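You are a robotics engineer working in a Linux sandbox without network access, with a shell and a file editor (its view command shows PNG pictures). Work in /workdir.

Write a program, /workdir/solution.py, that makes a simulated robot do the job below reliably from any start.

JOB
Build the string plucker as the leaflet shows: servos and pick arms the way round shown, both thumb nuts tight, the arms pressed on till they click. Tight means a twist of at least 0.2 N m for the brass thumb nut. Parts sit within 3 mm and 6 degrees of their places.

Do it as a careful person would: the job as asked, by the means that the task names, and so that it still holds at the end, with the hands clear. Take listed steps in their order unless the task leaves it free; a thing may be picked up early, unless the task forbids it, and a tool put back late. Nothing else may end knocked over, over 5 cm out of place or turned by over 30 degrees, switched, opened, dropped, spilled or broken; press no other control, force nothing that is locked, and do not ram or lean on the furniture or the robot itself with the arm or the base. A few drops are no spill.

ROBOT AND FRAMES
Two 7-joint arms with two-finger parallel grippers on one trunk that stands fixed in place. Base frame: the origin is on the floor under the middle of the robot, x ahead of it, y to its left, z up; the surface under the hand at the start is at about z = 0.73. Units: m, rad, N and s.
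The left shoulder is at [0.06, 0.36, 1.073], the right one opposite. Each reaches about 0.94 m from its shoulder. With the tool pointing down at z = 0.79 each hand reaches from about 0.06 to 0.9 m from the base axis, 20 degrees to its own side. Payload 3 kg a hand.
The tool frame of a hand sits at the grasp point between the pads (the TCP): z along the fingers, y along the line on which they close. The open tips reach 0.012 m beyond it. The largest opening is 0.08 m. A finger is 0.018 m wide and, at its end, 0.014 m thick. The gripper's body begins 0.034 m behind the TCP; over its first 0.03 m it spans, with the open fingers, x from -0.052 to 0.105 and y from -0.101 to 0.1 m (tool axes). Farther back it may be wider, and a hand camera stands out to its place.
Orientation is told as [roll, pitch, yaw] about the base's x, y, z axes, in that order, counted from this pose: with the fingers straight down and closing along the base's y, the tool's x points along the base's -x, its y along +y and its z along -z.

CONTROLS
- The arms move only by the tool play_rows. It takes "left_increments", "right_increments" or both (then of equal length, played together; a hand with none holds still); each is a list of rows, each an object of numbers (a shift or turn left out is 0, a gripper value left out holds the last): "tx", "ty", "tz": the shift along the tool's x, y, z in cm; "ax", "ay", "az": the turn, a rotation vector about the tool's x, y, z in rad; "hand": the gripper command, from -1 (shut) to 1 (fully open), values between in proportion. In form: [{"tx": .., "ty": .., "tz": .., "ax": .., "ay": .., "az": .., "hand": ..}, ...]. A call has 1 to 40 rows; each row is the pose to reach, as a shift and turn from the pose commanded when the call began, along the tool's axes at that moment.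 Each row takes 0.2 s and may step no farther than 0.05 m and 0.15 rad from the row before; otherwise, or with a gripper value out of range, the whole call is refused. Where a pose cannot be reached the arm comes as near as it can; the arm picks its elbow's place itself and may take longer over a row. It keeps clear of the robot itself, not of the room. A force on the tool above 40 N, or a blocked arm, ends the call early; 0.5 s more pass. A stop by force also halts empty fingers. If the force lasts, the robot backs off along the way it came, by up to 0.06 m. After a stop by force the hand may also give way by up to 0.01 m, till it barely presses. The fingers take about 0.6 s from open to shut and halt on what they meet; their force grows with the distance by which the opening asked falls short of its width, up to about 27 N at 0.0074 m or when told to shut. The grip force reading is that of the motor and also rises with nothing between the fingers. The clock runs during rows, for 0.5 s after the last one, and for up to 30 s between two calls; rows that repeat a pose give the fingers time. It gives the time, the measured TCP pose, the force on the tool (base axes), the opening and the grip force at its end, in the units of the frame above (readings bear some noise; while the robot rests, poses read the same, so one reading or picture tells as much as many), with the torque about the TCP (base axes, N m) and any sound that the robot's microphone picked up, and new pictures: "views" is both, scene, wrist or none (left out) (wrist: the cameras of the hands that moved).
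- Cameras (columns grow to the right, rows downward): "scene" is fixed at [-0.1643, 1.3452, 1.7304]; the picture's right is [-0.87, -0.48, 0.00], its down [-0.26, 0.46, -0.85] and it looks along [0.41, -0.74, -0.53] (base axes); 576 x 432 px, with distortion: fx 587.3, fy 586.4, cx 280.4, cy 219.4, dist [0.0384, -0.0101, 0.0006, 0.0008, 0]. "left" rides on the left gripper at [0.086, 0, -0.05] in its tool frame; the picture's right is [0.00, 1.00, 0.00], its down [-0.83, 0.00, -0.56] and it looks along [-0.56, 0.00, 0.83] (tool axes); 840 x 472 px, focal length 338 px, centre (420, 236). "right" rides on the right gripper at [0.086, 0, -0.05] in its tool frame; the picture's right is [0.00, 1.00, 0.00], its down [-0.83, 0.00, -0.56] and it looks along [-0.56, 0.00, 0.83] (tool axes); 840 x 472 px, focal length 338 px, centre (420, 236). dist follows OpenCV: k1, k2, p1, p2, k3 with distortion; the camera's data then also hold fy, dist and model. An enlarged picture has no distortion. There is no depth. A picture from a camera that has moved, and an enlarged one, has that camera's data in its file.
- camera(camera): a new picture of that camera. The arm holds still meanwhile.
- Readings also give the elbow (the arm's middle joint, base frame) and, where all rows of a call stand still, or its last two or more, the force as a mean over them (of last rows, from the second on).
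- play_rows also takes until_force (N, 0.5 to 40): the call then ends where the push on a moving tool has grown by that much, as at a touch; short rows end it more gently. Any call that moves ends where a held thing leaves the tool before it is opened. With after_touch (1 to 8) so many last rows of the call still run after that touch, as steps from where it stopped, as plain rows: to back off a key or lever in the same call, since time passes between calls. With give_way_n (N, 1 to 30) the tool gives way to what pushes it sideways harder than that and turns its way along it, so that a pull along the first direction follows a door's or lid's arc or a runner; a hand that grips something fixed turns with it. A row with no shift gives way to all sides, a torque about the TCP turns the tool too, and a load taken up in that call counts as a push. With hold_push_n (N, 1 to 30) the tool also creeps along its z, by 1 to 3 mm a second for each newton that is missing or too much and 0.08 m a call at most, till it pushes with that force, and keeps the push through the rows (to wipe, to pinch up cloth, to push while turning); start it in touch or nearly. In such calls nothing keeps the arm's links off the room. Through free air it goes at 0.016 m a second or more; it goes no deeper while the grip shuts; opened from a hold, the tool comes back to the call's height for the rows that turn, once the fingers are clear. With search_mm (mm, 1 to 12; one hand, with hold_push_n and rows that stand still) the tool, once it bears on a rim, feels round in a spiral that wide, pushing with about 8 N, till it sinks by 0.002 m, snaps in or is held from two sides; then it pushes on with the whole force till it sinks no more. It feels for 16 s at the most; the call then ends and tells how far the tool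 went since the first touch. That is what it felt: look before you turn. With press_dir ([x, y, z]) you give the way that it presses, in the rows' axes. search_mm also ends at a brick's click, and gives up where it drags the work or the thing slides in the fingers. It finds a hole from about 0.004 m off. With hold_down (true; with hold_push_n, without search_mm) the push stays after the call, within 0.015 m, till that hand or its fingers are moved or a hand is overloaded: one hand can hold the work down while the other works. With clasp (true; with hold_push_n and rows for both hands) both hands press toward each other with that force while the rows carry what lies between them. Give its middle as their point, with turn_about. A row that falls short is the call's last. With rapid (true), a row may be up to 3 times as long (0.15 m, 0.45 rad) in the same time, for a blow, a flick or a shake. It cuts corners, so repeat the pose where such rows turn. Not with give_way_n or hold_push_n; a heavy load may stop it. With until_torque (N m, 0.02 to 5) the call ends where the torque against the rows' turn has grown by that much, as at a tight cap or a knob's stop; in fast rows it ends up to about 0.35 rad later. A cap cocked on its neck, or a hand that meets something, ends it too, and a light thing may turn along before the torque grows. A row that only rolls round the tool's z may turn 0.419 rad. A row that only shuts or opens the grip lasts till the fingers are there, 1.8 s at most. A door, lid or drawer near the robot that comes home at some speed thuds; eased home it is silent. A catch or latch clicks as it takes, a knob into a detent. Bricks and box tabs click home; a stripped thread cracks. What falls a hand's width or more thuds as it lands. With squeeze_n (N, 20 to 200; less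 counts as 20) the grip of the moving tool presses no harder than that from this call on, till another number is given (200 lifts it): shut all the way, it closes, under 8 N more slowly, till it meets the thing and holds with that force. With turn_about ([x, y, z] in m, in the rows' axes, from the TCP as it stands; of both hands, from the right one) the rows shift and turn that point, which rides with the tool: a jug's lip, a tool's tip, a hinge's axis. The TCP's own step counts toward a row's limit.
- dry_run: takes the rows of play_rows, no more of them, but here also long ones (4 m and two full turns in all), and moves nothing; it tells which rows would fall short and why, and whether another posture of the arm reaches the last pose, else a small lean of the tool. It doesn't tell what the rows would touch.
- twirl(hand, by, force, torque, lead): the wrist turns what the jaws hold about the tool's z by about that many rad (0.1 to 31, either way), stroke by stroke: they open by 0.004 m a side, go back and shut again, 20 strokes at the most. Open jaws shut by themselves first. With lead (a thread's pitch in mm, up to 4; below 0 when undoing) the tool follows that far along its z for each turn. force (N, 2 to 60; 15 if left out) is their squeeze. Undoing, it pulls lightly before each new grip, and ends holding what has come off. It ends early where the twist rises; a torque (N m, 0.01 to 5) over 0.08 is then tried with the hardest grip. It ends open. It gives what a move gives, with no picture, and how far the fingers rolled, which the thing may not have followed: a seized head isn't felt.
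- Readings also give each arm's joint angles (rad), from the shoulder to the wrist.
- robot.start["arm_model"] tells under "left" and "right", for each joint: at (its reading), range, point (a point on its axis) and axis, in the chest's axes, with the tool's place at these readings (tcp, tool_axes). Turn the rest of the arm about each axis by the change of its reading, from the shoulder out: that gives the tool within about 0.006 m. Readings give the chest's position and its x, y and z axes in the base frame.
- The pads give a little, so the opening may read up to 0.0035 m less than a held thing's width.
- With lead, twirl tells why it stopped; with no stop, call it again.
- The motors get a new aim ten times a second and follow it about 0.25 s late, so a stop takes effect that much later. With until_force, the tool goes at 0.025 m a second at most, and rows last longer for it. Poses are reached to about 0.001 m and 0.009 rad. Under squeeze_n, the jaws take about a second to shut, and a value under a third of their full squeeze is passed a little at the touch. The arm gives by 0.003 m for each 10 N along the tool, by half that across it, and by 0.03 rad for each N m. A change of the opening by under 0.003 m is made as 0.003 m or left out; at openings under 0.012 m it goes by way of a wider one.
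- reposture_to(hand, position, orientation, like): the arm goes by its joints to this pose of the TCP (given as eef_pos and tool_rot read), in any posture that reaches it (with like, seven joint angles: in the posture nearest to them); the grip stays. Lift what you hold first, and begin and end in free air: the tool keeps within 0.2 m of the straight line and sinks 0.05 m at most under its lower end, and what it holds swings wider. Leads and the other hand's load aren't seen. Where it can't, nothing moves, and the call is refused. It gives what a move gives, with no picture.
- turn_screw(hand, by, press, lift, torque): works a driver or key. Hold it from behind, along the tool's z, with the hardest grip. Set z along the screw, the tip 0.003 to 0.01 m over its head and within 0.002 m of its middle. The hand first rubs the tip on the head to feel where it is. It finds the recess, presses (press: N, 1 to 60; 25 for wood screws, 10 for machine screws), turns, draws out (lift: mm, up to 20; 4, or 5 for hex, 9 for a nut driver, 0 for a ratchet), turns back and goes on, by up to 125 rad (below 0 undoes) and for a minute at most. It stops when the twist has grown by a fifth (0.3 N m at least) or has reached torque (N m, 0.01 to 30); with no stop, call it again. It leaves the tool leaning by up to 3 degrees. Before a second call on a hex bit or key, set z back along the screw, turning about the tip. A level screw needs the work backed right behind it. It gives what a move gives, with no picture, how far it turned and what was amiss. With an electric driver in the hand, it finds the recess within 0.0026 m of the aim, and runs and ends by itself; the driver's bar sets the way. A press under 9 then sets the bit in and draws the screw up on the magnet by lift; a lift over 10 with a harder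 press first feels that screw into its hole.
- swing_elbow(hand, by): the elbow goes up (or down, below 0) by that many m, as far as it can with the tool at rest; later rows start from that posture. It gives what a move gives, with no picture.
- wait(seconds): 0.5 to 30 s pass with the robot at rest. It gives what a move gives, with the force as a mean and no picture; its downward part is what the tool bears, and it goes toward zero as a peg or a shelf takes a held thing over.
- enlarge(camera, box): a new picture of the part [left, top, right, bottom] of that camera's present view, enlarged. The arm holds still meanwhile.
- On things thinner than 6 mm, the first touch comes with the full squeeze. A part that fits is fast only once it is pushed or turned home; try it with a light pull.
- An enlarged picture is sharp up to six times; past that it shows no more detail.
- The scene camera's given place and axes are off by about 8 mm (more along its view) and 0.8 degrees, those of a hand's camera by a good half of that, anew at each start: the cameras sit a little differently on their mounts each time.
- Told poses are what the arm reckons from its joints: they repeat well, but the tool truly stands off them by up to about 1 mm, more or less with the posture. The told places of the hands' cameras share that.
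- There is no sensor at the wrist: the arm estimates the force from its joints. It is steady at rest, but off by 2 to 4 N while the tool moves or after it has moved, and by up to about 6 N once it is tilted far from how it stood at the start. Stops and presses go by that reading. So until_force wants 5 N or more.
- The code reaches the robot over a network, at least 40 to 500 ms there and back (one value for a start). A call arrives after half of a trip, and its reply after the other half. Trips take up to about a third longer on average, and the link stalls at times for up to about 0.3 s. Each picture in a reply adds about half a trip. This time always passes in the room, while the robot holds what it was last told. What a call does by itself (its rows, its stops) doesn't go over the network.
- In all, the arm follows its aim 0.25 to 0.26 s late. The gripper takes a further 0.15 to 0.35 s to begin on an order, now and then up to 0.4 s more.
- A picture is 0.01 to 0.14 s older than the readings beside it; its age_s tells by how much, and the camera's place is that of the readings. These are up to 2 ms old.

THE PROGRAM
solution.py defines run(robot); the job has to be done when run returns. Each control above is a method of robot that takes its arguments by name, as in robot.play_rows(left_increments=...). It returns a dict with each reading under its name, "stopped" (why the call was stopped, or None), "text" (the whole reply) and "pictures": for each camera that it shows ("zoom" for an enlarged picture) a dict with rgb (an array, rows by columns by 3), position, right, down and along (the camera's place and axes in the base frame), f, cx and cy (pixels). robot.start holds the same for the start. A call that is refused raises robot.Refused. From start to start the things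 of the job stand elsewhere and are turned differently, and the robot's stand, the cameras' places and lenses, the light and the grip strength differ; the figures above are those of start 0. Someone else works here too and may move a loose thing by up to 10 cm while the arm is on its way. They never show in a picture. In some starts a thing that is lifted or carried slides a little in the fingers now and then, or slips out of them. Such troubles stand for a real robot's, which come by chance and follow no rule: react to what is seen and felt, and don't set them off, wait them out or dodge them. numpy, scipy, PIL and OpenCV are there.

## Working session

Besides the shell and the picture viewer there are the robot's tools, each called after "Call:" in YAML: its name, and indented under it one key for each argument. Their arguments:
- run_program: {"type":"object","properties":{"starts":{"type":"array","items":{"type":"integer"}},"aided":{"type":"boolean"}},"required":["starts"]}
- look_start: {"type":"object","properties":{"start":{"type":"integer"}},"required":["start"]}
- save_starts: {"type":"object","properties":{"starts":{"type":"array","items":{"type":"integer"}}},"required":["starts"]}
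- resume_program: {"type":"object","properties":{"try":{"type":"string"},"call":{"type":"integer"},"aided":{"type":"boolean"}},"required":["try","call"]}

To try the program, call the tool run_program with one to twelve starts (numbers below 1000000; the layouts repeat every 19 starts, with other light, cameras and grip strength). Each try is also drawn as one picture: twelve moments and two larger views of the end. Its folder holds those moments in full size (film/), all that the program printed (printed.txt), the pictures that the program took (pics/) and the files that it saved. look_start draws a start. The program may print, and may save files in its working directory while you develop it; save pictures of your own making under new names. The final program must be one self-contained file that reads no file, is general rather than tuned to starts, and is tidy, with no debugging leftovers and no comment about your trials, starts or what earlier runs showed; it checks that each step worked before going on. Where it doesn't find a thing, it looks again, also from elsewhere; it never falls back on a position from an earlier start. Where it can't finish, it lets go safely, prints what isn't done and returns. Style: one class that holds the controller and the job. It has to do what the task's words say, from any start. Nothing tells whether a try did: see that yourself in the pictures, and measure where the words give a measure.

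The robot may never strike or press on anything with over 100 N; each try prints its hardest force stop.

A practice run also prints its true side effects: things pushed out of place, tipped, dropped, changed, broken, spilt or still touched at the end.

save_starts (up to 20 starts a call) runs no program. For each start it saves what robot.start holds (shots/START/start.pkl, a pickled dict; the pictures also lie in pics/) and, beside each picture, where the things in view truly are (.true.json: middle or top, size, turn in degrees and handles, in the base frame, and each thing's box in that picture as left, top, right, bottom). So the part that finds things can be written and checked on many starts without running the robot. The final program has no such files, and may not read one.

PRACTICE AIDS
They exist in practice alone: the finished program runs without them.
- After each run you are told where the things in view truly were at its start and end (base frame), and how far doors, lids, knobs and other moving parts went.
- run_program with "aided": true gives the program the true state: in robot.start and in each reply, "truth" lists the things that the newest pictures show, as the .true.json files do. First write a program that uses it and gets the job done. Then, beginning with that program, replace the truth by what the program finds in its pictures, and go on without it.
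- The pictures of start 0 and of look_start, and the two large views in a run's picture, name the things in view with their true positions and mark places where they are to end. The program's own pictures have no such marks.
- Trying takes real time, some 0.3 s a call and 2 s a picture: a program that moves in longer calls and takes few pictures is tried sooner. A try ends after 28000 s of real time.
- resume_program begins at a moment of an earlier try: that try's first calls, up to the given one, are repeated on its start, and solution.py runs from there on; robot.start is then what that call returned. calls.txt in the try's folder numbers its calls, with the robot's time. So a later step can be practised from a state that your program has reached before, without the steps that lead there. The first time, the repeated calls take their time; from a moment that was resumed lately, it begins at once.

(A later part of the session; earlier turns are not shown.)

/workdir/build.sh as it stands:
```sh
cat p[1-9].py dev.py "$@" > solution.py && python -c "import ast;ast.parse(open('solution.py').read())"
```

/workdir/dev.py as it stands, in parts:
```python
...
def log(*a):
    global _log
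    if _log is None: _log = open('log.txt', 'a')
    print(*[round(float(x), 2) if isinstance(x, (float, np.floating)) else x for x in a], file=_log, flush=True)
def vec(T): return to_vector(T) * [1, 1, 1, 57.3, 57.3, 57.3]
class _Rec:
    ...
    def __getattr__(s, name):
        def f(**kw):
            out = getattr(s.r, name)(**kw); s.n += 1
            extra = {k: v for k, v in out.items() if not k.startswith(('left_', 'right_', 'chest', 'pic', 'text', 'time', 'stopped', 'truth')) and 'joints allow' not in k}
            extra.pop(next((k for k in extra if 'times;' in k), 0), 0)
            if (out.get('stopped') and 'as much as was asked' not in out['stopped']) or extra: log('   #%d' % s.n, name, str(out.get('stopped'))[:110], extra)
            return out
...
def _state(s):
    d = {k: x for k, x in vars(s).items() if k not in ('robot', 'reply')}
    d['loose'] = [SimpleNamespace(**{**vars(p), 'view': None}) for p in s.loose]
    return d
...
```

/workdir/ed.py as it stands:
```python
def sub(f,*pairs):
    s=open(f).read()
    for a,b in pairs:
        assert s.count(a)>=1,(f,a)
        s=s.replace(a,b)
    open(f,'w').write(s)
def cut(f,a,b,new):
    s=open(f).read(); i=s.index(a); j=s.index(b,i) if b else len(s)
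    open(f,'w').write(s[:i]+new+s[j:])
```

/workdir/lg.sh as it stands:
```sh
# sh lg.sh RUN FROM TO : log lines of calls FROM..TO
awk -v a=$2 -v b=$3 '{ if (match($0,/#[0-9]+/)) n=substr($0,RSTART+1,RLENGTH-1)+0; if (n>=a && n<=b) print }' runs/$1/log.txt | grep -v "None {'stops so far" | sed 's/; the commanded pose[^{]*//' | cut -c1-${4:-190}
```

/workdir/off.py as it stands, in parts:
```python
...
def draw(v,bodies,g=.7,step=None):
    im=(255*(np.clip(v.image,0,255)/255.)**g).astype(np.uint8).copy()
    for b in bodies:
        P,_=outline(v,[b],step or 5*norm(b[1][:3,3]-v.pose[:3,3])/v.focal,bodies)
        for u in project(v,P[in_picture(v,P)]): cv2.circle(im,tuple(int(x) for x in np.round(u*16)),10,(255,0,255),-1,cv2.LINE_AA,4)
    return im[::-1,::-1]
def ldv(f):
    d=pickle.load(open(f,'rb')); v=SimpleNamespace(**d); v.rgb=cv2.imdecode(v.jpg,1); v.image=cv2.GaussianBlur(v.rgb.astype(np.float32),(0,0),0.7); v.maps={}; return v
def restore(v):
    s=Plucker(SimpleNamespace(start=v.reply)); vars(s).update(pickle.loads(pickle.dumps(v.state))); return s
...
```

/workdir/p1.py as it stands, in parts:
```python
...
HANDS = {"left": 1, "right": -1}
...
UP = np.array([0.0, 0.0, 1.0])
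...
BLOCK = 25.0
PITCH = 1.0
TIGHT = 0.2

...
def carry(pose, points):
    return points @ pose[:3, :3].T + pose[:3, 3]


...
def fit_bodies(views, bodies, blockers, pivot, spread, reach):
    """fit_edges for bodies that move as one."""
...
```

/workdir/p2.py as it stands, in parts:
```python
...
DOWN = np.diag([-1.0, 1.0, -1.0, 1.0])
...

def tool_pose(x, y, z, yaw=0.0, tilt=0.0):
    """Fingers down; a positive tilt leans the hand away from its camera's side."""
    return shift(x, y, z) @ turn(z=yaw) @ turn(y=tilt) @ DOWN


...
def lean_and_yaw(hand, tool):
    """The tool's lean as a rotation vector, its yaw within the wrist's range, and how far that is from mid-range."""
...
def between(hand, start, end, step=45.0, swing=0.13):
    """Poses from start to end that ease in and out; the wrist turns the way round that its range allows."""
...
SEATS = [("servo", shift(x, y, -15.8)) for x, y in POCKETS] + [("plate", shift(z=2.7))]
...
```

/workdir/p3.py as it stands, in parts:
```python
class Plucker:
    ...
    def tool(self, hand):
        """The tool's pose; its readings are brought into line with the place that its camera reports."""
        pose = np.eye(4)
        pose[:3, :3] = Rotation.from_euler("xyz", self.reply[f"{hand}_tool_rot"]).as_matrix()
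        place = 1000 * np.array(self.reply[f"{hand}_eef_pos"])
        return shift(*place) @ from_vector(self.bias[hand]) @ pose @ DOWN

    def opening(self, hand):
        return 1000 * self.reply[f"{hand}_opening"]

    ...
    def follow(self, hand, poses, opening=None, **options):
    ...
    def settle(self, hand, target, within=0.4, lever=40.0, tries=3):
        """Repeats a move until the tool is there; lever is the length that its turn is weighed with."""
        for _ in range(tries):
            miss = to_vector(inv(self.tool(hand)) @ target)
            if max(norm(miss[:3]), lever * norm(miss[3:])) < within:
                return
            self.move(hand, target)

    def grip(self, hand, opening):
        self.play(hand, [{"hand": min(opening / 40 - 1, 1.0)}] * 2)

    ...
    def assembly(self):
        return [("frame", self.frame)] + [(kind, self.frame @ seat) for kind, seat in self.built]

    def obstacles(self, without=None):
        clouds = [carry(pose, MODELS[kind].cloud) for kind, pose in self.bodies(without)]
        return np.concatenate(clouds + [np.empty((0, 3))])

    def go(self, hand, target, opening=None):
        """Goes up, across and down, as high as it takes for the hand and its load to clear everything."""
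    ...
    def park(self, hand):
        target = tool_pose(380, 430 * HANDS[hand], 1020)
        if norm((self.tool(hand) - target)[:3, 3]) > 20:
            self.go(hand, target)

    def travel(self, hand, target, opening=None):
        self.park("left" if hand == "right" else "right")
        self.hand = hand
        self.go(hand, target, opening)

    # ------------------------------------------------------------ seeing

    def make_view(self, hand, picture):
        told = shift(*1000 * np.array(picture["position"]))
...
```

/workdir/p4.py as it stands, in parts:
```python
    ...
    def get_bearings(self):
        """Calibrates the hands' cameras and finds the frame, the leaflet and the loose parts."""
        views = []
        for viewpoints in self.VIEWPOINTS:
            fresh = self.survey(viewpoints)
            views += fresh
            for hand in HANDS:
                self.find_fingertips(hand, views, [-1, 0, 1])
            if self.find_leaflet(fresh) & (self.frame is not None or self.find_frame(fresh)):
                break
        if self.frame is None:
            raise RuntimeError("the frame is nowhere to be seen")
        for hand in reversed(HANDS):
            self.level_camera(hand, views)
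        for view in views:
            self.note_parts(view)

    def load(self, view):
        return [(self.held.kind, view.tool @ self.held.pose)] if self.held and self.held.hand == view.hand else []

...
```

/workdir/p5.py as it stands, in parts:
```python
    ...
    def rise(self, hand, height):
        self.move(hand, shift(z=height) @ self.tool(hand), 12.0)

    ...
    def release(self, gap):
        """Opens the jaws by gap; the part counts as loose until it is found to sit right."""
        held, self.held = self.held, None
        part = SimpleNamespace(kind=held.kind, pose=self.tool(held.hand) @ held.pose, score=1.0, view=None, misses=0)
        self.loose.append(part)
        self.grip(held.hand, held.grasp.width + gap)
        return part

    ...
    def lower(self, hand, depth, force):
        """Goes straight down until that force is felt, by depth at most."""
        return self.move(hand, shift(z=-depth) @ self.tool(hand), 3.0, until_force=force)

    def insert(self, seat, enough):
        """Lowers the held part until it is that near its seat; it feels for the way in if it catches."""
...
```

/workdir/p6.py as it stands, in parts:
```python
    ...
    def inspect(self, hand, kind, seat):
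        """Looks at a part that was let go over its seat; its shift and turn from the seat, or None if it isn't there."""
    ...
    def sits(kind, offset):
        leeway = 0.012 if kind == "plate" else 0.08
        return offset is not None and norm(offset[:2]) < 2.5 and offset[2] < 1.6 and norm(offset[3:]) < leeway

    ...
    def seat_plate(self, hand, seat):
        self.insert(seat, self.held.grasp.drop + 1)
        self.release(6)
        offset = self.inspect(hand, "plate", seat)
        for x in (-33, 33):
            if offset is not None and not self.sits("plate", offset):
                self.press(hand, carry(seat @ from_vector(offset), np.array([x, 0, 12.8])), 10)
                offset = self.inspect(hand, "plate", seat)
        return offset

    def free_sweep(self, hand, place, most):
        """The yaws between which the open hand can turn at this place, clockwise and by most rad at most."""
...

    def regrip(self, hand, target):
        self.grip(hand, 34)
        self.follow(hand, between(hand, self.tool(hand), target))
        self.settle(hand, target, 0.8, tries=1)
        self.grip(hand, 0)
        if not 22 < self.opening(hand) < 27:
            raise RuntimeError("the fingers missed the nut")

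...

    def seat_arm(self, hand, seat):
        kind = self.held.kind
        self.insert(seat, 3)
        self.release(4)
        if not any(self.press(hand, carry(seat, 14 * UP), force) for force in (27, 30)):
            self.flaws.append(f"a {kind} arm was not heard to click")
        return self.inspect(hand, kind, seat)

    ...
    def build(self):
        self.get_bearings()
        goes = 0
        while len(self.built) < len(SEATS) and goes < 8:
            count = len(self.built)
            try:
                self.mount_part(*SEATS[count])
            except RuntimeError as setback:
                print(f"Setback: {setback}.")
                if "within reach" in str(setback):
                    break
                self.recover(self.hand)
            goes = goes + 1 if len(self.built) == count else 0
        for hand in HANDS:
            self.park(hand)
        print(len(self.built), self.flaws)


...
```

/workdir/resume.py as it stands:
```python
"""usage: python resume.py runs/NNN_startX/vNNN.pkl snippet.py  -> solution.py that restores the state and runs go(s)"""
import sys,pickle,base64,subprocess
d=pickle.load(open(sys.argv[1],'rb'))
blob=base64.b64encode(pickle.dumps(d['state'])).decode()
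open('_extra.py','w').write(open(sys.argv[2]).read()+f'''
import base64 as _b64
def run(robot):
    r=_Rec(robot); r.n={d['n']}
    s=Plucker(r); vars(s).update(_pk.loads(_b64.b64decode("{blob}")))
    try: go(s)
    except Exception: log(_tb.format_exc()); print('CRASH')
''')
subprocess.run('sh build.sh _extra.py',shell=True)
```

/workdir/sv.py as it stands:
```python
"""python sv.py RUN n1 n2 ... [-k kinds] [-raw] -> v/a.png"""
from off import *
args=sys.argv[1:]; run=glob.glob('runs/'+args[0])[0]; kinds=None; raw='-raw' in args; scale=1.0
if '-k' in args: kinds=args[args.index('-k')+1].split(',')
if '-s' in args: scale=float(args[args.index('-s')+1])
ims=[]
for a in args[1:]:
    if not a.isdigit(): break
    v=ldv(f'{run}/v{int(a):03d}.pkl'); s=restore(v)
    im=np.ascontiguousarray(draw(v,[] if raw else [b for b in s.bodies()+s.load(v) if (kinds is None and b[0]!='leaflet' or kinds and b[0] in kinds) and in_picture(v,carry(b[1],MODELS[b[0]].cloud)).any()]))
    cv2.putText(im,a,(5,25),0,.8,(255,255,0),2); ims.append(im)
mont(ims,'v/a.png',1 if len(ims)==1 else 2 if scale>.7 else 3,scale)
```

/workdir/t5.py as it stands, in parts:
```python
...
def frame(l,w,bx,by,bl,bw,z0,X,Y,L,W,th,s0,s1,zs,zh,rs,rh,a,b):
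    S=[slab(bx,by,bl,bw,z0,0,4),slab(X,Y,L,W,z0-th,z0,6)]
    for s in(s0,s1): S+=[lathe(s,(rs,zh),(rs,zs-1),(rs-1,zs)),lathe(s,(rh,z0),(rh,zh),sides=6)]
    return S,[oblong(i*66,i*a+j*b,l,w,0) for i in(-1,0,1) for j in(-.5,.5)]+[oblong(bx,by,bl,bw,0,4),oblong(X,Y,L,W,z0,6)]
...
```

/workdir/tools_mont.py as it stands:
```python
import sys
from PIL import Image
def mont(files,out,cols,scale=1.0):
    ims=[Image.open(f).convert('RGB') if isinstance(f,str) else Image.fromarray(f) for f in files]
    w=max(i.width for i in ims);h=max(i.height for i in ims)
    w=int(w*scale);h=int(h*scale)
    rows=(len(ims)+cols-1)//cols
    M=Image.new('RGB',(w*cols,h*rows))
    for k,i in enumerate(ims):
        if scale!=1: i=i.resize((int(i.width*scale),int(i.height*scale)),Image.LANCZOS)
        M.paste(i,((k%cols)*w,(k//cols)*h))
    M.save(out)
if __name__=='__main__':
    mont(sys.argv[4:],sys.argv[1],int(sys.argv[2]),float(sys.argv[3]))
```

```bash
cd /workdir && export OPENBLAS_NUM_THREADS=1 && cat > /tmp/e.py <<'E'
from ed import *
cut('p6.py','    def regrip(','    def seat_arm(','''    def stroke(self, hand, start, end):
        """Grips the nut, turns it and lets go; gives the twist, which is what the wrist's reading drops by then."""
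        self.settle(hand, start, 0.9, tries=2)
        self.grip(hand, 0)
        if not 22 < self.opening(hand) < 27:
            raise RuntimeError("the fingers missed the nut")
        if not self.follow(hand, between(hand, self.tool(hand), end) + [end]):
            raise RuntimeError("the hand was held up at the nut")
        loaded = self.reply[f"{hand}_wrist_torque"][2]
        self.grip(hand, 34)
        return loaded - self.reply[f"{hand}_wrist_torque"][2]

    def run_down(self, hand, seat, height):
        """Spins the nut down from that height, with the fingertips above the servos."""
        def place(lift):
            return carry(self.frame @ seat, (18 + max(lift, 4)) * UP)

        first, last = self.free_sweep(hand, place(0), 3.0)
        self.go(hand, tool_pose(*place(height), first), 34)
        tw = []
        for lift in np.arange(height, 0, (last - first) / (2 * np.pi) * PITCH):
            tw.append(self.stroke(hand, tool_pose(*place(lift), first), tool_pose(*place(lift - 1.5), last)))
        log('   run', first - last, np.array(tw))

    def tighten(self, hand, seat):
        """Turns the nut on in short strokes with a deep grip; gives the twist that three of them have reached."""
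        place = carry(self.frame @ seat, 13.3 * UP)
        first, last = self.free_sweep(hand, place, 1.1)
        self.go(hand, tool_pose(*place + 16 * UP, first), 34)
        self.settle(hand, tool_pose(*place + 16 * UP, first), 0.8)
        tools, twists = [tool_pose(*place, yaw) for yaw in np.linspace(first, last, 4)], [0.0] * 3
        for start, end in list(zip(tools, tools[1:])) * 12:
            twists.append(self.stroke(hand, start, end))
            if sorted(twists)[-3] > 1.1 * TIGHT:
                break
        log('   twists', first - last, np.array(twists[3:]))
        return sorted(twists)[-3]

    def seat_nut(self, hand, seat):
        self.insert(seat, 9)
        self.release(8)
        height = THREAD
        for _ in range(3):
            self.run_down(hand, seat, height)
            offset = self.inspect(hand, "nut", seat)
            if offset is None or offset[2] < 1.5:
                break
            height = offset[2]
        if self.sits("nut", offset):
            twist = self.tighten(hand, seat)
            if twist < TIGHT:
                self.flaws.append(f"a thumb nut took a twist of only {twist:.2f} N m")
            offset = self.inspect(hand, "nut", seat)
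        return offset

''')
sub('p1.py',('PITCH = 1.0\n','PITCH, THREAD = 1.0, 6.5\n'))
sub('p6.py',('self.insert(seat, self.held.grasp.drop + 1)','self.insert(seat, 12.5)'))
sub('dev.py',("and 'joints allow' not in k}","and 'joints allow' not in k and 'stops so far' not in k}"))
sub('p2.py',('''

def tool_pose(''','''# The bounds of the workplace, to its right and behind it, in the leaflet's axes.
WALLS = np.array([(x, -565, z) for x in range(-600, 190, 15) for z in range(0, 600, 15)]
                 + [(185, y, z) for y in range(-565, 600, 15) for z in range(0, 600, 15)], float)


def tool_pose('''))
sub('p2.py',(')]])# The bounds',')]])\n# The bounds'))
sub('p3.py',('''        return np.concatenate(clouds + [np.empty((0, 3))])''','''        return np.concatenate(clouds + [WALLS[:0] if self.leaflet is None else carry(self.leaflet, WALLS)])'''),
('''        target = tool_pose(380, 430 * HANDS[hand], 1020)
''','''        bound = -350 if self.leaflet is None else self.leaflet[1, 3] - 440
        target = tool_pose(630, max(450 * HANDS[hand], bound), 1020)
'''),
('''        self.hand = hand
        self.go''','''        self.hand = hand
        if abs(self.reply[f"{hand}_joint angles"][2]) > 0.6:
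            log('   swing', self.reply[f"{hand}_joint angles"], self.reply[f"{hand}_elbow"], self.reply[f"{hand}_eef_pos"])
            self.reply = self.robot.swing_elbow(hand=hand, by=0.1)
            log('   swung', self.reply[f"{hand}_joint angles"], self.reply[f"{hand}_elbow"], self.reply[f"{hand}_eef_pos"])
        self.go'''))
E
python /tmp/e.py 2>&1 || PYTHONPATH=. python /tmp/e.py; sed -n 1,16p p2.py; sh lg.sh 019_start26 150 270; sh lg.sh 019_start25 150 215
```

```text
Traceback (most recent call last):
  File "/tmp/e.py", line 69, in <module>
    sub('p2.py',(')]])# The bounds',')]])\n# The bounds'))
    ~~~^^^^^^^^^^^^^^^^^^^^^^^^^^^^^^^^^^^^^^^^^^^^^^^^^^^
  File "/workdir/ed.py", line 4, in sub
    assert s.count(a)>=1,(f,a)
           ^^^^^^^^^^^^^
AssertionError: ('p2.py', ')]])# The bounds')
# ---------------------------------------------------------------- the robot's shape and reach

DOWN = np.diag([-1.0, 1.0, -1.0, 1.0])
CAMERA = shift(86.2, 0, -50.4) @ turn(y=-np.arcsin(0.562)) @ turn(z=np.pi / 2)
UPPER_ARM, FOREARM, FOREARM_BEND, WRIST_OFFSET, HAND_LENGTH = 326.6, 392.8, 0.21, 88.0, 207.0
# Edges of the +y fingertip that the hand's camera sees; y counts from the pad's face.
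TIP_EDGES = np.array([[(-8.7, 2, -5.2), (-8.7, 7.5, -5.2)], [(8.7, 2, -5.15), (8.7, 8, -5.15)],
                      [(8.7, 9.45, -4), (8.7, 9.45, 8)], [(8.2, 2.5, 10.45), (8.2, 13, 10.45)],
                      [(8.7, 14.35, -4), (8.7, 14.35, 8)]])
# The bounds of the workplace, to its right and behind it, in the leaflet's axes.
WALLS = np.array([(x, -565, z) for x in range(-600, 190, 15) for z in range(0, 600, 15)]
                 + [(185, y, z) for y in range(-565, 600, 15) for z in range(0, 600, 15)], float)


def tool_pose(x, y, z, yaw=0.0, tilt=0.0):
    """Fingers down; a positive tilt leans the hand away from its camera's side."""
  #152 pick True s(520,-20,-134)0.85 z 729.39 [-0.18  0.   -0.09  0.32 -0.26 -0.18]
  #154 load [0.97, 0.98, 0.97] [-0.56  0.18  0.1   0.17  0.71  0.21] op 31.2
  #154 frame [0.88, 0.88] [-0.13  0.55 -0.48 -0.06  0.04  0.13]
  #157 load [0.97, 0.97, 0.97] [-0.4   0.18  0.03  0.21  0.42  0.36] op 31.2
  #157 frame [0.91, 0.9] [ 0.36 -0.12  0.57 -0.07  0.05  0.09]
  #162 lined [-0.46 -0.22 17.04 -0.22  0.24 -0.31]
  #163 inserted -0.36
  #166 frame [0.84, 0.84] [-0.19  0.16 -0.14  0.13  0.01 -0.13]
  #166 inspect [0.95, 0.95, 0.92, 0.49, 0.55] [-0.11 -0.3   0.42  0.38 -0.26 -0.19]
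#166 t=291 6 p(742,105,-90)0.93 left cost 5.58 w 8 tilt 0 False cpu 40.61
  #175 pick True p(742,106,-90)0.94 z 730.26 [-0.53  0.   -0.44  0.09  0.19  0.1 ]
  #177 load [0.94, 0.94, 0.94] [-0.27  0.2  -0.47  0.21  0.1   0.25] op 7.4
  #177 frame [0.91, 0.91] [-0.13 -0.19  0.    0.13 -0.04 -0.  ]
  #179 load [0.95, 0.95, 0.95] [-0.27  0.19 -0.46  0.22  0.1   0.27] op 7.4
  #179 frame [0.92, 0.92] [ 0.28 -0.06  0.12  0.13  0.12  0.05]
  #184 lined [ 0.14 -0.06 20.53  0.1   0.35 -0.3 ]
  #185 inserted 7.26
  #188 frame [0.86, 0.86] [ 0.23  0.14  0.03 -0.16  0.03 -0.09]
  #188 inspect [0.9, 0.89, 0.89, 0.44, 0.29] [-0.13  0.1   0.24 -0.07 -0.04 -0.21]
#188 t=323 7 n(593,266,0)0.97 left cost 1.09 w 26 tilt 0 False cpu 46.22
  #195 pick True n(593,266,0)0.98 z 730.13 [-0.65  0.   -0.13  0.33  0.27 -0.43]
  #197 load [0.94, 0.94, 0.92] [-0.99  0.14  0.32  0.36 -0.29 -0.43] op 24.9
  #197 frame [0.82, 0.82] [-0.02 -0.66  0.58  0.12 -0.35 -0.03]
  #200 load [0.97, 0.97, 0.97] [-1.08  0.15  0.45  0.52 -0.73 -0.43] op 24.9
  #200 frame [0.77, 0.77] [ 0.18  0.53  0.16 -0.03  0.02  0.28]
  #205 lined [ 0.44  0.1  16.35  0.13  0.13  0.13]
  #206 inserted 5.65
   #248 play_rows stopped in row 15 (left hand): the torque grew by the amount asked{}
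  #251 frame [0.87, 0.86] [-0.49 -0.83 -1.    0.23  0.07 -0.2 ]
  #251 inspect [0.99, 0.99, 0.99, 0.45, 0.45] [-0.15 -0.05  2.96 -0.18 -0.11 -0.  ]
   #261 play_rows stopped in row 16 (left hand): the torque grew by the amount asked{}
  #264 frame [0.88, 0.88] [-0.06 -0.35  0.18 -0.02  0.02  0.13]
  #264 inspect [0.98, 0.98, 0.97, 0.46, 0.46] [-0.1   0.05  2.24 -0.13 -0.05  0.  ]
   #150 play_rows None {'the left tool went since the first touch': [-0.0018, 0.0009, -0.0002]}
  #150 inserted -0.63
  #154 frame [0.86, 0.86] [-1.35  0.1  -0.    0.06  0.01  0.16]
  #154 inspect [0.86, 0.85, 0.88, 0.25, 0.31] [-0.34  0.13  0.11 -0.17 -0.44  0.4 ]
#154 t=311 6 p(768,-34,-95)0.94 right cost 5.05 w 74 tilt -0.2 False cpu 42.12
  #162 pick True p(763,-36,-95)0.93 z 730.73 [-0.03  0.    0.51  0.25 -0.04 -0.01]
  #164 load [0.93, 0.93, 0.93] [-0.11 -0.06  0.04  0.13 -0.49  0.02] op 73.2
  #164 frame [0.91, 0.91] [-2.77  0.24 -0.13  0.39  0.13 -0.32]
  #166 load [0.93, 0.93, 0.93] [-0.11 -0.06  0.04  0.12 -0.47  0.03] op 73.2
  #166 frame [0.92, 0.92] [ 0.29  0.03  0.24 -0.07  0.02  0.01]
  #171 lined [-0.29  0.35 20.93 -0.09  0.17  0.21]
   #173 play_rows stopped in row 4 (right hand): the force on the tool passed its limit at 40 N (the readings are from after the {'the right tool went since the first touch': [0.0002, 0.0006
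  #173 inserted 7.22
  #176 frame [0.84, 0.84] [-1.33  1.79 -0.12  0.09 -0.11  0.01]
  #176 inspect [0.89, 0.89, 0.89, 0.42, 0.27] [-0.24 -0.47  0.45 -0.03  0.13  0.15]
#176 t=353 7 n(628,196,0)0.90 left cost 1.09 w 26 tilt 0 False cpu 47.13
  #183 pick True n(629,196,0)0.97 z 729.98 [ 0.3  -0.   -0.37 -0.19 -0.11  0.18]
  #185 load [0.92, 0.9, 0.92] [ 0.63 -0.18 -0.42 -0.26 -1.3   0.18] op 24.5
  #185 frame [0.79, 0.79] [ 3.24  2.31  0.57 -0.13 -0.12  0.46]
  #188 load [0.92, 0.92, 0.92] [ 0.27 -0.21 -0.2  -0.38 -1.35  0.18] op 24.5
  #188 frame [0.86, 0.86] [ 0.02  0.18 -0.35  0.23  0.04  0.13]
  #190 lined [-0.06 -0.08 15.76 -0.04  0.34  0.29]
   #191 play_rows stopped in row 6 (left hand): the force on the tool changed by as much as was asked{'stops so far': '1, the hardest at 40 N'}
  #191 inserted 6.66
   #206 play_rows stopped in row 24 (left hand): the torque grew by the amount asked{'stops so far': '1, the hardest at 40 N'}
  #209 frame [0.84, 0.84] [-0.34 -0.75  1.01 -0.65 -0.48 -0.14]
  #209 inspect [0.99, 0.99, 0.99, 0.99, 0.43] [ 0.2   0.08  5.21  0.17  0.87 -0.  ]
   #214 play_rows stopped in row 10 (left hand): the torque grew by the amount asked{'stops so far': '1, the hardest at 40 N'}Traceback (most recent call last):
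  File "/tmp/e.py", line 2, in <module>
    cut('p6.py','    def regrip(','    def seat_arm(','''    def stroke(self, hand, start, end):
    ~~~^^^^^^^^^^^^^^^^^^^^^^^^^^^^^^^^^^^^^^^^^^^^^^^^^^^^^^^^^^^^^^^^^^^^^^^^^^^^^^^^^^^^^^^^^
            """Grips the nut, turns it and lets go; gives the twist, which is what the wrist's reading drops by then."""
            ^^^^^^^^^^^^^^^^^^^^^^^^^^^^^^^^^^^^^^^^^^^^^^^^^^^^^^^^^^^^^^^^^^^^^^^^^^^^^^^^^^^^^^^^^^^^^^^^^^^^^^^^^^^^
    ...<52 lines>...
    
    
    ''')
    ^^^^
  File "/workdir/ed.py", line 8, in cut
    s=open(f).read(); i=s.index(a); j=s.index(b,i) if b else len(s)
                        ~~~~~~~^^^
ValueError: substring not found
```

```bash
cd /workdir && export OPENBLAS_NUM_THREADS=1 && cat > /tmp/e.py <<'E'
from ed import *
sub('p3.py',('''        return np.concatenate(clouds + [np.empty((0, 3))])''','''        return np.concatenate(clouds + [WALLS[:0] if self.leaflet is None else carry(self.leaflet, WALLS)])'''),
('''        target = tool_pose(380, 430 * HANDS[hand], 1020)
''','''        bound = -350 if self.leaflet is None else self.leaflet[1, 3] - 440
        target = tool_pose(630, max(450 * HANDS[hand], bound), 1020)
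'''),
('''        self.hand = hand
        self.go''','''        self.hand = hand
        if abs(self.reply[f"{hand}_joint angles"][2]) > 0.6:
            log('   swing', self.reply[f"{hand}_joint angles"], self.reply[f"{hand}_elbow"], self.reply[f"{hand}_eef_pos"])
            self.reply = self.robot.swing_elbow(hand=hand, by=0.1)
            log('   swung', self.reply[f"{hand}_joint angles"], self.reply[f"{hand}_elbow"], self.reply[f"{hand}_eef_pos"])
        self.go'''))
sub('p6.py',('''        self.get_bearings()
        goes = 0''','''        if self.frame is None:
            self.get_bearings()
        goes = 0'''))
E
python /tmp/e.py; cat > s1.py <<'E'
def go(s):
    s.loose.pop(); s.built.append(SEATS[len(s.built)])
    s.build()
E
python resume.py runs/019_start26/v188.pkl s1.py
```

```text
(no output)
```

Call:
resume_program:
  try: "019_start26"
  call: 188

```text
start 26: the program ran to its end; ended at 1213 s after 346 calls; force stops 2, the hardest at 40 N; side effects: none; picture: runs/020_start26/film.png
truly, at the start (base frame, m): plucker frame middle [0.496, 0.098, 0.753], turned -168.0 degrees; clamp plate middle [0.742, 0.094, 0.737], turned -90.0 degrees; mini servo middle [0.635, 0.22, 0.749], turned 14.0 degrees; mini servo middle [0.627, 0.32, 0.749], turned 145.0 degrees; mini servo middle [0.454, 0.286, 0.749], turned 144.0 degrees; mini servo middle [0.512, 0.356, 0.749], turned -175.0 degrees; mini servo middle [0.797, 0.332, 0.749], turned 4.0 degrees; mini servo middle [0.683, 0.474, 0.749], turned 140.0 degrees; pick arm middle [0.656, -0.162, 0.743], turned 14.0 degrees; pick arm middle [0.579, -0.314, 0.743], turned 84.0 degrees; pick arm middle [0.627, -0.099, 0.743], turned -22.0 degrees; pick arm middle [0.587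, -0.217, 0.743], turned 57.0 degrees; pick arm middle [0.604, -0.044, 0.743], turned 154.0 degrees; pick arm middle [0.743, -0.136, 0.743], turned 91.0 degrees; brass thumb nut middle [0.594, 0.268, 0.737], turned 98.0 degrees; brass thumb nut middle [0.699, -0.21, 0.737], turned -103.0 degrees
truly, at the end (base frame, m): plucker frame middle [0.497, 0.098, 0.753], turned -168.0 degrees; clamp plate middle [0.498, 0.096, 0.764], turned -168.0 degrees; mini servo middle [0.445, 0.09, 0.758], turned -168.0 degrees; mini servo middle [0.571, 0.138, 0.758], turned -168.0 degrees; mini servo middle [0.514, 0.083, 0.758], turned -168.0 degrees; mini servo middle [0.452, 0.059, 0.758], turned -168.0 degrees; mini servo middle [0.508, 0.114, 0.758], turned -168.0 degrees; mini servo middle [0.577, 0.107, 0.758], turned -168.0 degrees; pick arm middle [0.656, -0.162, 0.743], turned 14.0 degrees; pick arm middle [0.579, -0.314, 0.743], turned 84.0 degrees; pick arm middle [0.627, -0.099, 0.743], turned -22.0 degrees; pick arm middle [0.587, -0.217, 0.743], turned 57.0 degrees; pick arm middle [0.604, -0.044, 0.743], turned 154.0 degrees; pick arm middle [0.743, -0.136, 0.743], turned 91.0 degrees; brass thumb nut middle [0.621, 0.121, 0.769], turned -104.0 degrees; brass thumb nut middle [0.374, 0.069, 0.769], turned -110.0 degrees
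Setback: the hand was held up at the nut.
Setback: no nut part is within reach.
8 []
```

```bash
cd /workdir; sh lg.sh 020_start26 0 900 260
```

```text
#188 t=323 7 n(593,266,0)0.97 left cost 1.09 w 26 tilt 0 False cpu 2.72
  #197 pick True n(593,266,0)0.97 z 730.11 [-0.32  0.   -0.76  0.2  -0.29  0.03]
  #199 load [0.95, 0.95, 0.95] [-0.86  0.17 -0.63  0.36 -0.93  0.03] op 24.9
  #199 frame [0.84, 0.84] [-0.02 -0.44  0.56 -0.06 -0.32 -0.07]
  #202 load [0.96, 0.96, 0.96] [-0.96  0.22 -0.54  0.65 -1.16  0.03] op 24.9
  #202 frame [0.75, 0.76] [-0.34  0.08 -0.99  0.02  0.17  0.21]
  #207 lined [-0.04  0.1  16.27 -0.23  0.   -0.11]
  #208 inserted 6.77
   run 3.0 [ 0.    0.01  0.02 -0.02 -0.02  0.03  0.08  0.04 -0.03  0.   -0.01 -0.01 -0.04  0.16]
  #272 frame [0.89, 0.89] [-0.29 -0.72 -0.    0.18  0.12 -0.31]
  #272 inspect [1.0, 1.0, 0.99, 0.6, 0.62] [ 0.15  0.09  0.62 -0.33  0.98  0.  ]
   twists 1.1 [-0.04  0.1   0.24  0.    0.12  0.16 -0.01  0.09  0.21  0.    0.11  0.37  0.02  0.14  0.39]
  #330 frame [0.91, 0.9] [-0.34 -0.36  1.02  0.07 -0.54 -0.26]
  #330 inspect [0.97, 0.99, 1.0, 0.4, 0.41] [-0.25 -0.18  0.69  0.71 -0.24  0.  ]
#330 t=676 8 n(695,-210,0)0.85 right cost 1.55 w 26 tilt 0 False cpu 6.51
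  #333 pick False n(695,-210,0)0.50 z 730.02 False
#333 t=684 8 n(691,-296,0)0.95 right cost 1.55 w 26 tilt 0 False cpu 7.6
  #339 pick True n(691,-296,0)0.98 z 729.7 [ 0.08  0.   -0.3  -0.01 -0.05  0.04]
  #341 load [0.97, 0.97, 0.97] [-0.87 -0.    0.11  0.01 -0.8   0.04] op 25.1
  #341 frame [0.66, 0.65] [-0.55 -0.65  0.03  0.55  0.82  0.52]
  #344 load [0.97, 0.98, 0.97] [-0.62 -0.04  0.01 -0.13 -0.95  0.04] op 25.1
  #344 frame [0.71, 0.7] [-0.21 -0.31  0.06 -0.68 -0.36 -0.17]
  #349 lined [-0.08 -0.37 16.05  0.01  0.1   0.15]
  #350 inserted 4.55
   run 3.0 [ 0.03 -0.05  0.03 -0.01  0.02  0.03 -0.05  0.05 -0.01 -0.01  0.07  0.13  0.11  0.11]
  #414 frame [0.73, 0.73] [-0.87 -0.63 -1.87 -0.04  0.05 -0.17]
  #414 inspect [0.94, 0.94, 0.92, 0.52, 0.49] [-0.22 -0.33  0.38  1.12 -0.91  0.  ]
   #426 play_rows stopped in row 2 (right hand): the force on the tool passed its limit at 40 N (the readings are from after the {}
   #434 play_rows stopped in row 5 (right hand): the force on the tool passed its limit at 40 N (the readings are from after the {}
!! #434 mount_part the hand was held up at the nut [0.94, 0.92, 0.52, 0.49]
#436 t=980 8 n(374,69,11)1.00 left cost 1.25 w 26 tilt 0 False cpu 11.09
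  #439 pick False n(374,69,11)0.50 z 766.66 False
#469 t=1056 8 n(374,69,11)0.50 left cost 6.25 w 26 tilt 0 False cpu 21.21
  #471 pick False n(374,69,11)0.50 z 766.66 False
#501 t=1133 8 n(374,69,11)0.50 left cost 11.25 w 26 tilt 0 False cpu 34.07
  #503 pick False n(374,69,11)0.50 z 766.66 False
!! #533 choose no nut part is within reach [0.93, 0.25, 0.39, 0.51]
!! #533 mount_part no nut part is within reach [0.93, 0.25, 0.39, 0.51]
```

```bash
cd /workdir && export OPENBLAS_NUM_THREADS=1; ls runs/020_start26 | head -50 | tr '\n' ' '; sed -n '414,436p' runs/020_start26/calls.txt | cut -c1-220; python sv.py '020*' 330 344 414 439
```

```text
calls.txt film film.png log.txt pics printed.txt solution.py v191.pkl v199.pkl v202.pkl v272.pkl v330.pkl v333.pkl v335.pkl v341.pkl v344.pkl v414.pkl v439.pkl v441.pkl v443.pkl v445.pkl v448.pkl v450.pkl v452.pkl v454.pkl v456.pkl v458.pkl v460.pkl v463.pkl v465.pkl v467.pkl v469.pkl v471.pkl v473.pkl v475.pkl v477.pkl v480.pkl v482.pkl v484.pkl v486.pkl v488.pkl v490.pkl v492.pkl v495.pkl v497.pkl v499.pkl v501.pkl v503.pkl v505.pkl v507.pkl 414 943.0 s play_rows
415 949.1 s play_rows
416 950.1 s play_rows
417 951.5 s play_rows
418 953.0 s play_rows
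419 955.2 s play_rows
420 956.6 s play_rows
421 958.1 s play_rows
422 959.7 s play_rows
423 961.1 s play_rows
424 962.6 s play_rows
425 964.4 s play_rows
426 965.4 s play_rows
427 968.1 s play_rows
428 969.5 s play_rows
429 971.0 s play_rows
430 972.2 s play_rows
431 973.0 s play_rows
432 973.7 s play_rows
433 975.1 s play_rows
434 976.7 s play_rows
435 978.1 s play_rows
436 980.0 s play_rows
```

View /workdir/v/a.png

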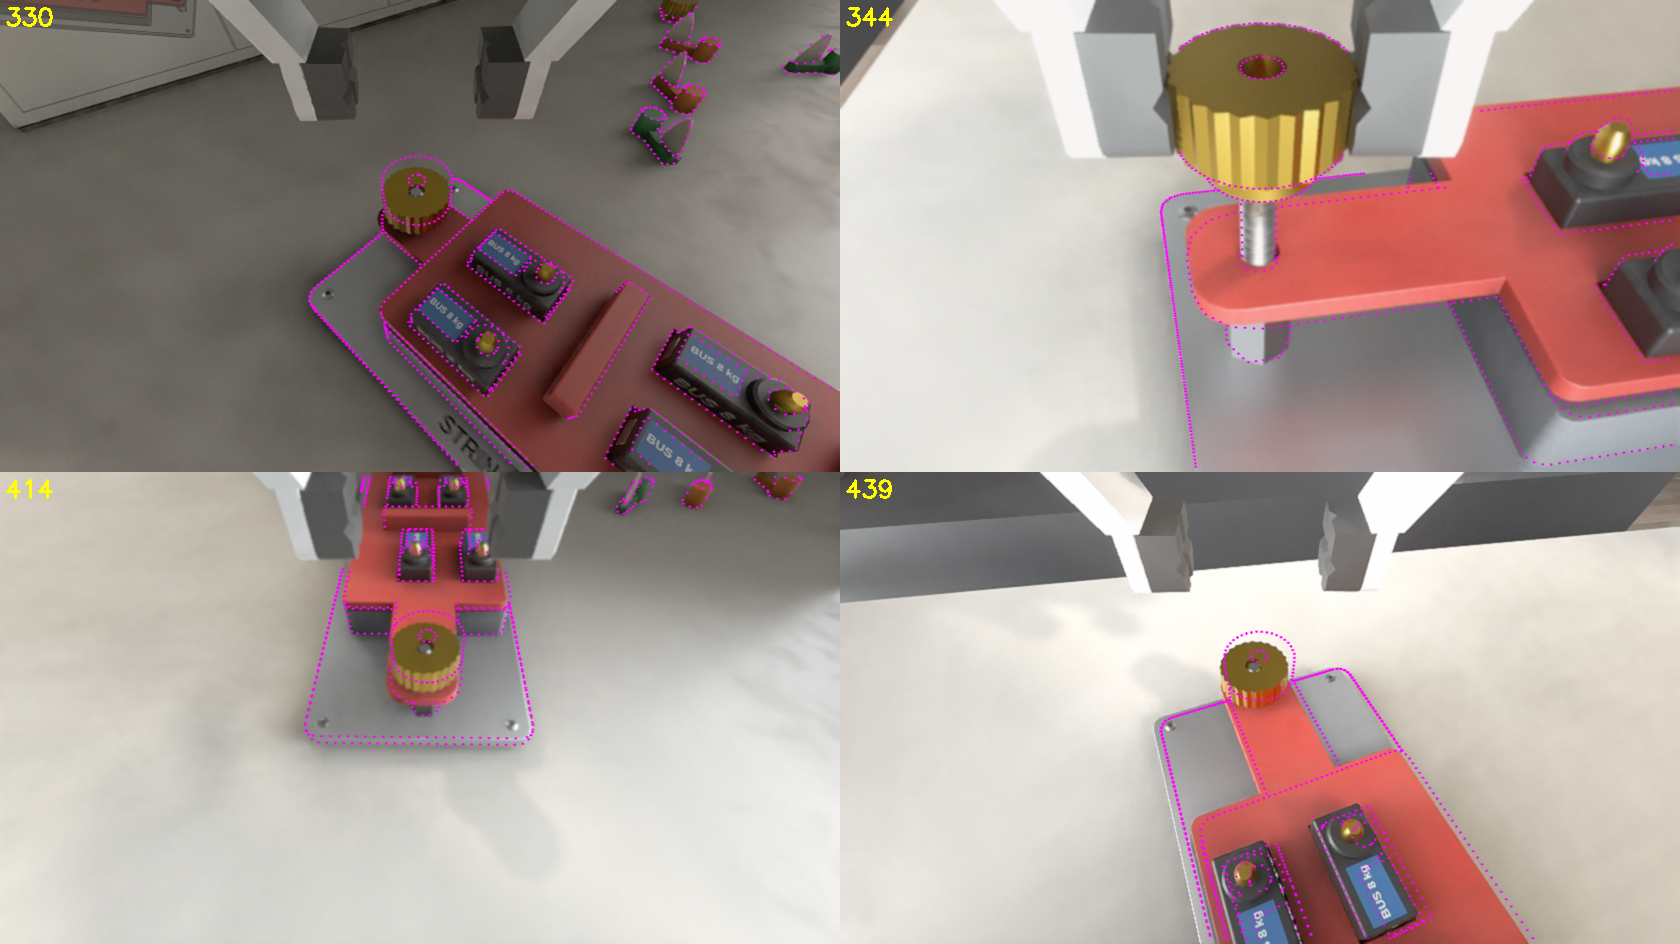

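```bash
cd /workdir && export OPENBLAS_NUM_THREADS=1; python - <<'E'
from off import *
for n in (191,199,202,272,330,333,341,344,414,439):
    v=ldv(f'runs/020_start26/v{n}.pkl'); F=v.state['frame']; print(n,v.hand,vec(F)[:3],F[2,:2]*57.3,carry(F,np.array([[-112,0,0],[140,0,0.]]))[:,2])
E
cat >> dev.py <<'E'
def trace(s):
    f = s.play
    def g(hand, rows, **o):
        r = f(hand, rows, **o); T = inv(s.frame) @ s.tool(hand) @ DOWN
        log('     #%d' % s.robot.n, len(rows), T[:3, 3], 'yaw %.2f' % np.arctan2(T[1, 0], T[0, 0]), 'op', s.opening(hand), 'F', np.array(s.reply[hand + '_wrist_force']).round(0), 'T', np.array(s.reply[hand + '_wrist_torque']))
        return r
    s.play = g
E
sed -i "s/if k not in ('robot', 'reply')}/if k not in ('robot', 'reply', 'play')}/" dev.py
cat > s1.py <<'E'
def go(s):
    seat=SEATS[8][1]; h='right'
    s.inspect(h,'nut',seat); trace(s)
    T=s.tool(h); yaw=lean_and_yaw(h,T)[1]
    top=carry(s.frame@seat,(14.8+12)*UP)
    s.grip(h,0)
    for i in range(2):
        s.settle(h,tool_pose(*top+6*UP,yaw)); s.lower(h,12,6)
    s.rise(h,10); s.grip(h,34)
    try: s.tighten(h,seat)
    except RuntimeError as e: log(e)
E
python resume.py runs/020_start26/v414.pkl s1.py
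```

```text
191 left [510.1   96.12 754.91] [ 0.02 -0.02] [754.86 754.96]
199 left [510.1   96.12 754.91] [ 0.02 -0.02] [754.86 754.96]
202 left [510.02  96.56 755.46] [ 0.35 -0.08] [754.79 756.31]
272 left [510.36  96.54 754.47] [ 0.17 -0.07] [754.13 754.9 ]
330 left [510.5   97.31 754.47] [0.06 0.11] [754.36 754.61]
333 right [510.76  97.73 755.49] [0.6  0.18] [754.32 756.96]
341 right [510.76  97.73 755.49] [0.6  0.18] [754.32 756.96]
344 right [511.17  98.48 755.52] [-0.22  0.74] [755.94 754.99]
414 right [511.31  98.82 755.58] [0.14 0.06] [755.31 755.92]
439 left [512.03  99.62 753.7 ] [0.09 0.02] [753.53 753.91]
```

Call:
resume_program:
  try: "020_start26"
  call: 414

```text
start 26: the program ran to its end; ended at 984 s after 30 calls; force stops 1, the hardest at 40 N; side effects: none; picture: runs/021_start26/film.png
truly, at the start (base frame, m): plucker frame middle [0.496, 0.098, 0.753], turned -168.0 degrees; clamp plate middle [0.742, 0.094, 0.737], turned -90.0 degrees; mini servo middle [0.635, 0.22, 0.749], turned 14.0 degrees; mini servo middle [0.627, 0.32, 0.749], turned 145.0 degrees; mini servo middle [0.454, 0.286, 0.749], turned 144.0 degrees; mini servo middle [0.512, 0.356, 0.749], turned -175.0 degrees; mini servo middle [0.797, 0.332, 0.749], turned 4.0 degrees; mini servo middle [0.683, 0.474, 0.749], turned 140.0 degrees; pick arm middle [0.656, -0.162, 0.743], turned 14.0 degrees; pick arm middle [0.579, -0.314, 0.743], turned 84.0 degrees; pick arm middle [0.627, -0.099, 0.743], turned -22.0 degrees; pick arm middle [0.587, -0.217, 0.743], turned 57.0 degrees; pick arm middle [0.604, -0.044, 0.743], turned 154.0 degrees; pick arm middle [0.743, -0.136, 0.743], turned 91.0 degrees; brass thumb nut middle [0.594, 0.268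, 0.737], turned 98.0 degrees; brass thumb nut middle [0.699, -0.21, 0.737], turned -103.0 degrees
truly, at the end (base frame, m): plucker frame middle [0.497, 0.099, 0.753], turned -168.0 degrees; clamp plate middle [0.497, 0.097, 0.764], turned -169.0 degrees; mini servo middle [0.445, 0.091, 0.758], turned -169.0 degrees; mini servo middle [0.571, 0.138, 0.758], turned -168.0 degrees; mini servo middle [0.514, 0.084, 0.758], turned -168.0 degrees; mini servo middle [0.451, 0.06, 0.758], turned -168.0 degrees; mini servo middle [0.508, 0.115, 0.758], turned -169.0 degrees; mini servo middle [0.577, 0.108, 0.758], turned -168.0 degrees; pick arm middle [0.656, -0.162, 0.743], turned 14.0 degrees; pick arm middle [0.579, -0.314, 0.743], turned 84.0 degrees; pick arm middle [0.627, -0.099, 0.743], turned -22.0 degrees; pick arm middle [0.587, -0.217, 0.743], turned 57.0 degrees; pick arm middle [0.604, -0.044, 0.743], turned 154.0 degrees; pick arm middle [0.743, -0.136, 0.743], turned 91.0 degrees; brass thumb nut middle [0.621, 0.122, 0.769], turned -104.0 degrees; brass thumb nut middle [0.374, 0.071, 0.769], turned -105.0 degrees
```

```bash
cd /workdir; sh lg.sh 021_start26 0 480 200
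```

```text
  #415 frame [0.77, 0.78] [-1.02 -0.84 -1.86  0.    0.08 -0.12]
  #415 inspect [0.93, 0.92, 0.91, 0.49, 0.47] [ 0.21  0.3   0.39 -1.08  1.04  0.  ]
     #416 2 [140.98   0.36  72.28] yaw -3.13 op 0.0 F [ 2.  0. -0.] T [-0.06  0.31 -0.09]
     #417 3 [140.2    0.68  38.98] yaw -3.12 op 0.0 F [ 1. -0.  1.] T [0.02 0.19 0.1 ]
     #418 1 [139.59  -0.32  39.18] yaw -3.12 op 0.0 F [ 0. -1.  1.] T [0.12 0.04 0.08]
     #419 1 [140.    -0.3   38.98] yaw -3.12 op 0.0 F [ 0. -1.  2.] T [0.08 0.03 0.03]
     #420 6 [140.05  -0.52  34.98] yaw -3.12 op 0.0 F [ 2. -1.  2.] T [0.11 0.27 0.16]
     #421 1 [140.12   0.8   38.48] yaw -3.12 op 0.0 F [0. 1. 1.] T [-0.11  0.21 -0.01]
     #422 1 [140.08   0.09  39.38] yaw -3.13 op 0.0 F [-0. -1.  2.] T [ 0.08  0.03 -0.06]
     #423 1 [140.04  -0.1   39.28] yaw -3.12 op 0.0 F [ 0. -1.  1.] T [0.08 0.05 0.01]
     #424 6 [140.41  -0.29  34.88] yaw -3.12 op 0.0 F [0. 1. 2.] T [-0.15  0.1   0.18]
     #425 2 [140.26  -0.04  44.58] yaw -3.12 op 0.0 F [ 1. -1.  1.] T [ 0.    0.12 -0.06]
     #426 2 [140.05  -0.1   45.48] yaw -3.12 op 34.0 F [ 2. -0.  0.] T [-0.04  0.2  -0.06]
     #427 27 [140.27   0.05  34.68] yaw -1.12 op 34.0 F [ 0. -1.  2.] T [0.08 0.15 0.1 ]
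     #428 1 [139.41  -0.18  35.68] yaw -1.12 op 34.0 F [ 1. -0.  0.] T [-0.02  0.2  -0.01]
     #429 2 [140.82  -0.7   20.28] yaw -1.11 op 33.8 F [-1. -1.  4.] T [ 0.28 -0.05  0.2 ]
     #430 1 [139.94  -0.01  20.18] yaw -1.12 op 33.8 F [-1. -1.  4.] T [0.24 0.08 0.15]
     #431 2 [140.36   1.03  20.18] yaw -1.12 op 24.9 F [-2. -4.  7.] T [0.05 0.28 0.19]
     #432 5 [140.65  -0.05  19.88] yaw -1.49 op 25.3 F [-4. -3.  9.] T [0.09 0.09 0.21]
     #433 2 [140.69   0.14  19.78] yaw -1.49 op 34.2 F [ 0. -0.  2.] T [ 0.01  0.01 -0.01]
     #434 2 [140.59   0.17  19.98] yaw -1.49 op 25.3 F [1. 0. 2.] T [-0.02 -0.03 -0.02]
     #435 5 [140.27  -1.4   19.98] yaw -1.85 op 25.1 F [-5. -2.  7.] T [-0.08  0.11  0.29]
     #436 2 [140.4   -1.23  19.98] yaw -1.85 op 34.0 F [ 1. -1.  0.] T [-0.04  0.11  0.08]
     #437 1 [138.78  -1.19  19.78] yaw -1.86 op 33.3 F [-4. -1.  9.] T [-0.09 -0.04  0.02]
     #438 1 [139.27  -0.28  19.98] yaw -1.85 op 33.6 F [-1.  3.  8.] T [-0.11 -0.01  0.09]
     #439 2 [140.42   0.3   19.98] yaw -1.85 op 25.1 F [-3.  0.  9.] T [0.03 0.11 0.23]
     #440 5 [140.62   0.77  19.88] yaw -2.22 op 24.9 F [-6. -4. 12.] T [0.16 0.16 0.07]
     #441 2 [140.64   0.87  19.88] yaw -2.22 op 33.8 F [-1. -0.  2.] T [-0.01 -0.07 -0.05]
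     #442 11 [136.62   1.71  19.78] yaw -1.13 op 34.4 F [ 4. -3. 11.] T [-0.03 -0.21 -0.01]
     #443 1 [138.52   0.5   20.28] yaw -1.12 op 34.4 F [ 8. -4. 10.] T [ 0.2  -0.12 -0.08]
   #444 play_rows stopped in row 1 (right hand): the force on the tool passed its limit at 40 N (the readings are from after the {}
     #444 2 [140.12  -0.14  20.18] yaw -1.12 op 30.2 F [ 1. -1.  0.] T [0.08 0.07 0.1 ]
the fingers missed the nut
```

```bash
cd /workdir && export OPENBLAS_NUM_THREADS=1; head -3 runs/019_start26/log.txt | cut -c1-330; python - <<'E'
from off import *
ims=[]
for f in ['019_start26/v016','019_start26/v018','019_start26/v021','019_start26/v023','020_start26/v272','020_start26/v330','020_start26/v341','020_start26/v344','020_start26/v414','020_start26/v439']:
    v=ldv(f'runs/{f}.pkl'); s=restore(v)
    s.mount=ldv('runs/020_start26/v414.pkl').state['mount']; v.pose=v.tool@s.mount[v.hand]
    for r in (5,5,3,2,2):
        m,sc,I=fit_bodies([v],s.assembly(),s.load(v),s.frame,[9,9,9,.1,.1,.1],r); s.frame=m@s.frame
    print(f,v.hand,'%.2f'%sc,s.frame[:3,3],'tilt in tool',np.cross(s.frame[:3,2],UP)@v.tool[:3,:3]*57.3,carry(s.frame,np.array([140,0,0.])),np.sqrt(np.diag(inv(I)))*[1,1,1,57,57,57])
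    if f[-3:] in('341','414'): ims.append(np.ascontiguousarray(draw(v,s.assembly(),g=1.5)))
mont(ims,'v/a.png',2,1)
E
```

```text
  #18 frame [0.75, 0.75] [-2.99 -2.38 -0.1  -0.39  0.22  0.25]
  #23 frame [0.84, 0.84] [ 1.01  2.04  0.11  0.12  0.13 -0.27]
bearings cpu 19.62 [ 509.6    96.22  754.64    0.09    0.05 -168.  ] [838.73  67.64 734.29   0.41   0.61  -0.  ] [array([-1.29, -0.96,  3.48, -0.03, -0.22,  0.76]), array([-0.39,  1.17, 12.56, -0.23,  0.35, -0.28])] p(741,105,-90)0.93 s(454,284,143)0.85 s(512,353,-175)0.87 s(635,216,12)0.71 s(628,316,145)0.79 s(795,330,6)0.73 n(
019_start26/v016 right 0.80 [509.81  98.42 754.74] tilt in tool [-0.17 -0.1  -0.  ] [373.    68.73 755.08] [0.05 0.04 0.09 0.1  0.05 0.02]
019_start26/v018 right 0.75 [510.16  98.42 754.5 ] tilt in tool [ 0.18  0.1  -0.  ] [373.37  68.65 754.66] [0.05 0.04 0.08 0.08 0.04 0.03]
019_start26/v021 left 0.93 [509.62  96.01 754.74] tilt in tool [-0.16 -0.04  0.  ] [372.62  67.16 754.91] [0.05 0.03 0.09 0.1  0.05 0.02]
019_start26/v023 left 0.84 [509.59  96.22 754.65] tilt in tool [ 0.08  0.01 -0.  ] [372.66  67.09 754.46] [0.06 0.04 0.07 0.08 0.05 0.03]
020_start26/v272 left 0.87 [510.48  97.27 754.42] tilt in tool [ 0.14  0.13 -0.  ] [373.44  68.63 754.65] [0.08 0.04 0.07 0.08 0.05 0.03]
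020_start26/v330 left 0.87 [510.78  97.77 755.6 ] tilt in tool [-0.7  -0.33 -0.  ] [373.61  69.83 757.39] [0.02 0.05 0.07 0.06 0.05 0.04]
020_start26/v341 right 0.65 [511.11  98.28 755.89] tilt in tool [-0.38 -1.14 -0.01] [374.16  69.2  755.47] [0.04 0.06 0.08 0.06 0.05 0.04]
020_start26/v344 right 0.66 [511.29  98.37 756.33] tilt in tool [-0.31 -0.42 -0.01] [374.24  69.79 755.77] [0.03 0.13 0.14 0.07 0.07 0.06]
020_start26/v414 right 0.71 [511.98  99.61 753.75] tilt in tool [-0.27 -0.09 -0.  ] [374.86  71.39 753.96] [0.1  0.05 0.12 0.08 0.08 0.04]
020_start26/v439 left 0.84 [511.27  95.76 756.09] tilt in tool [-0.13 -0.52 -0.  ] [373.99  68.3  754.79] [0.04 0.07 0.14 0.06 0.06 0.04]
```

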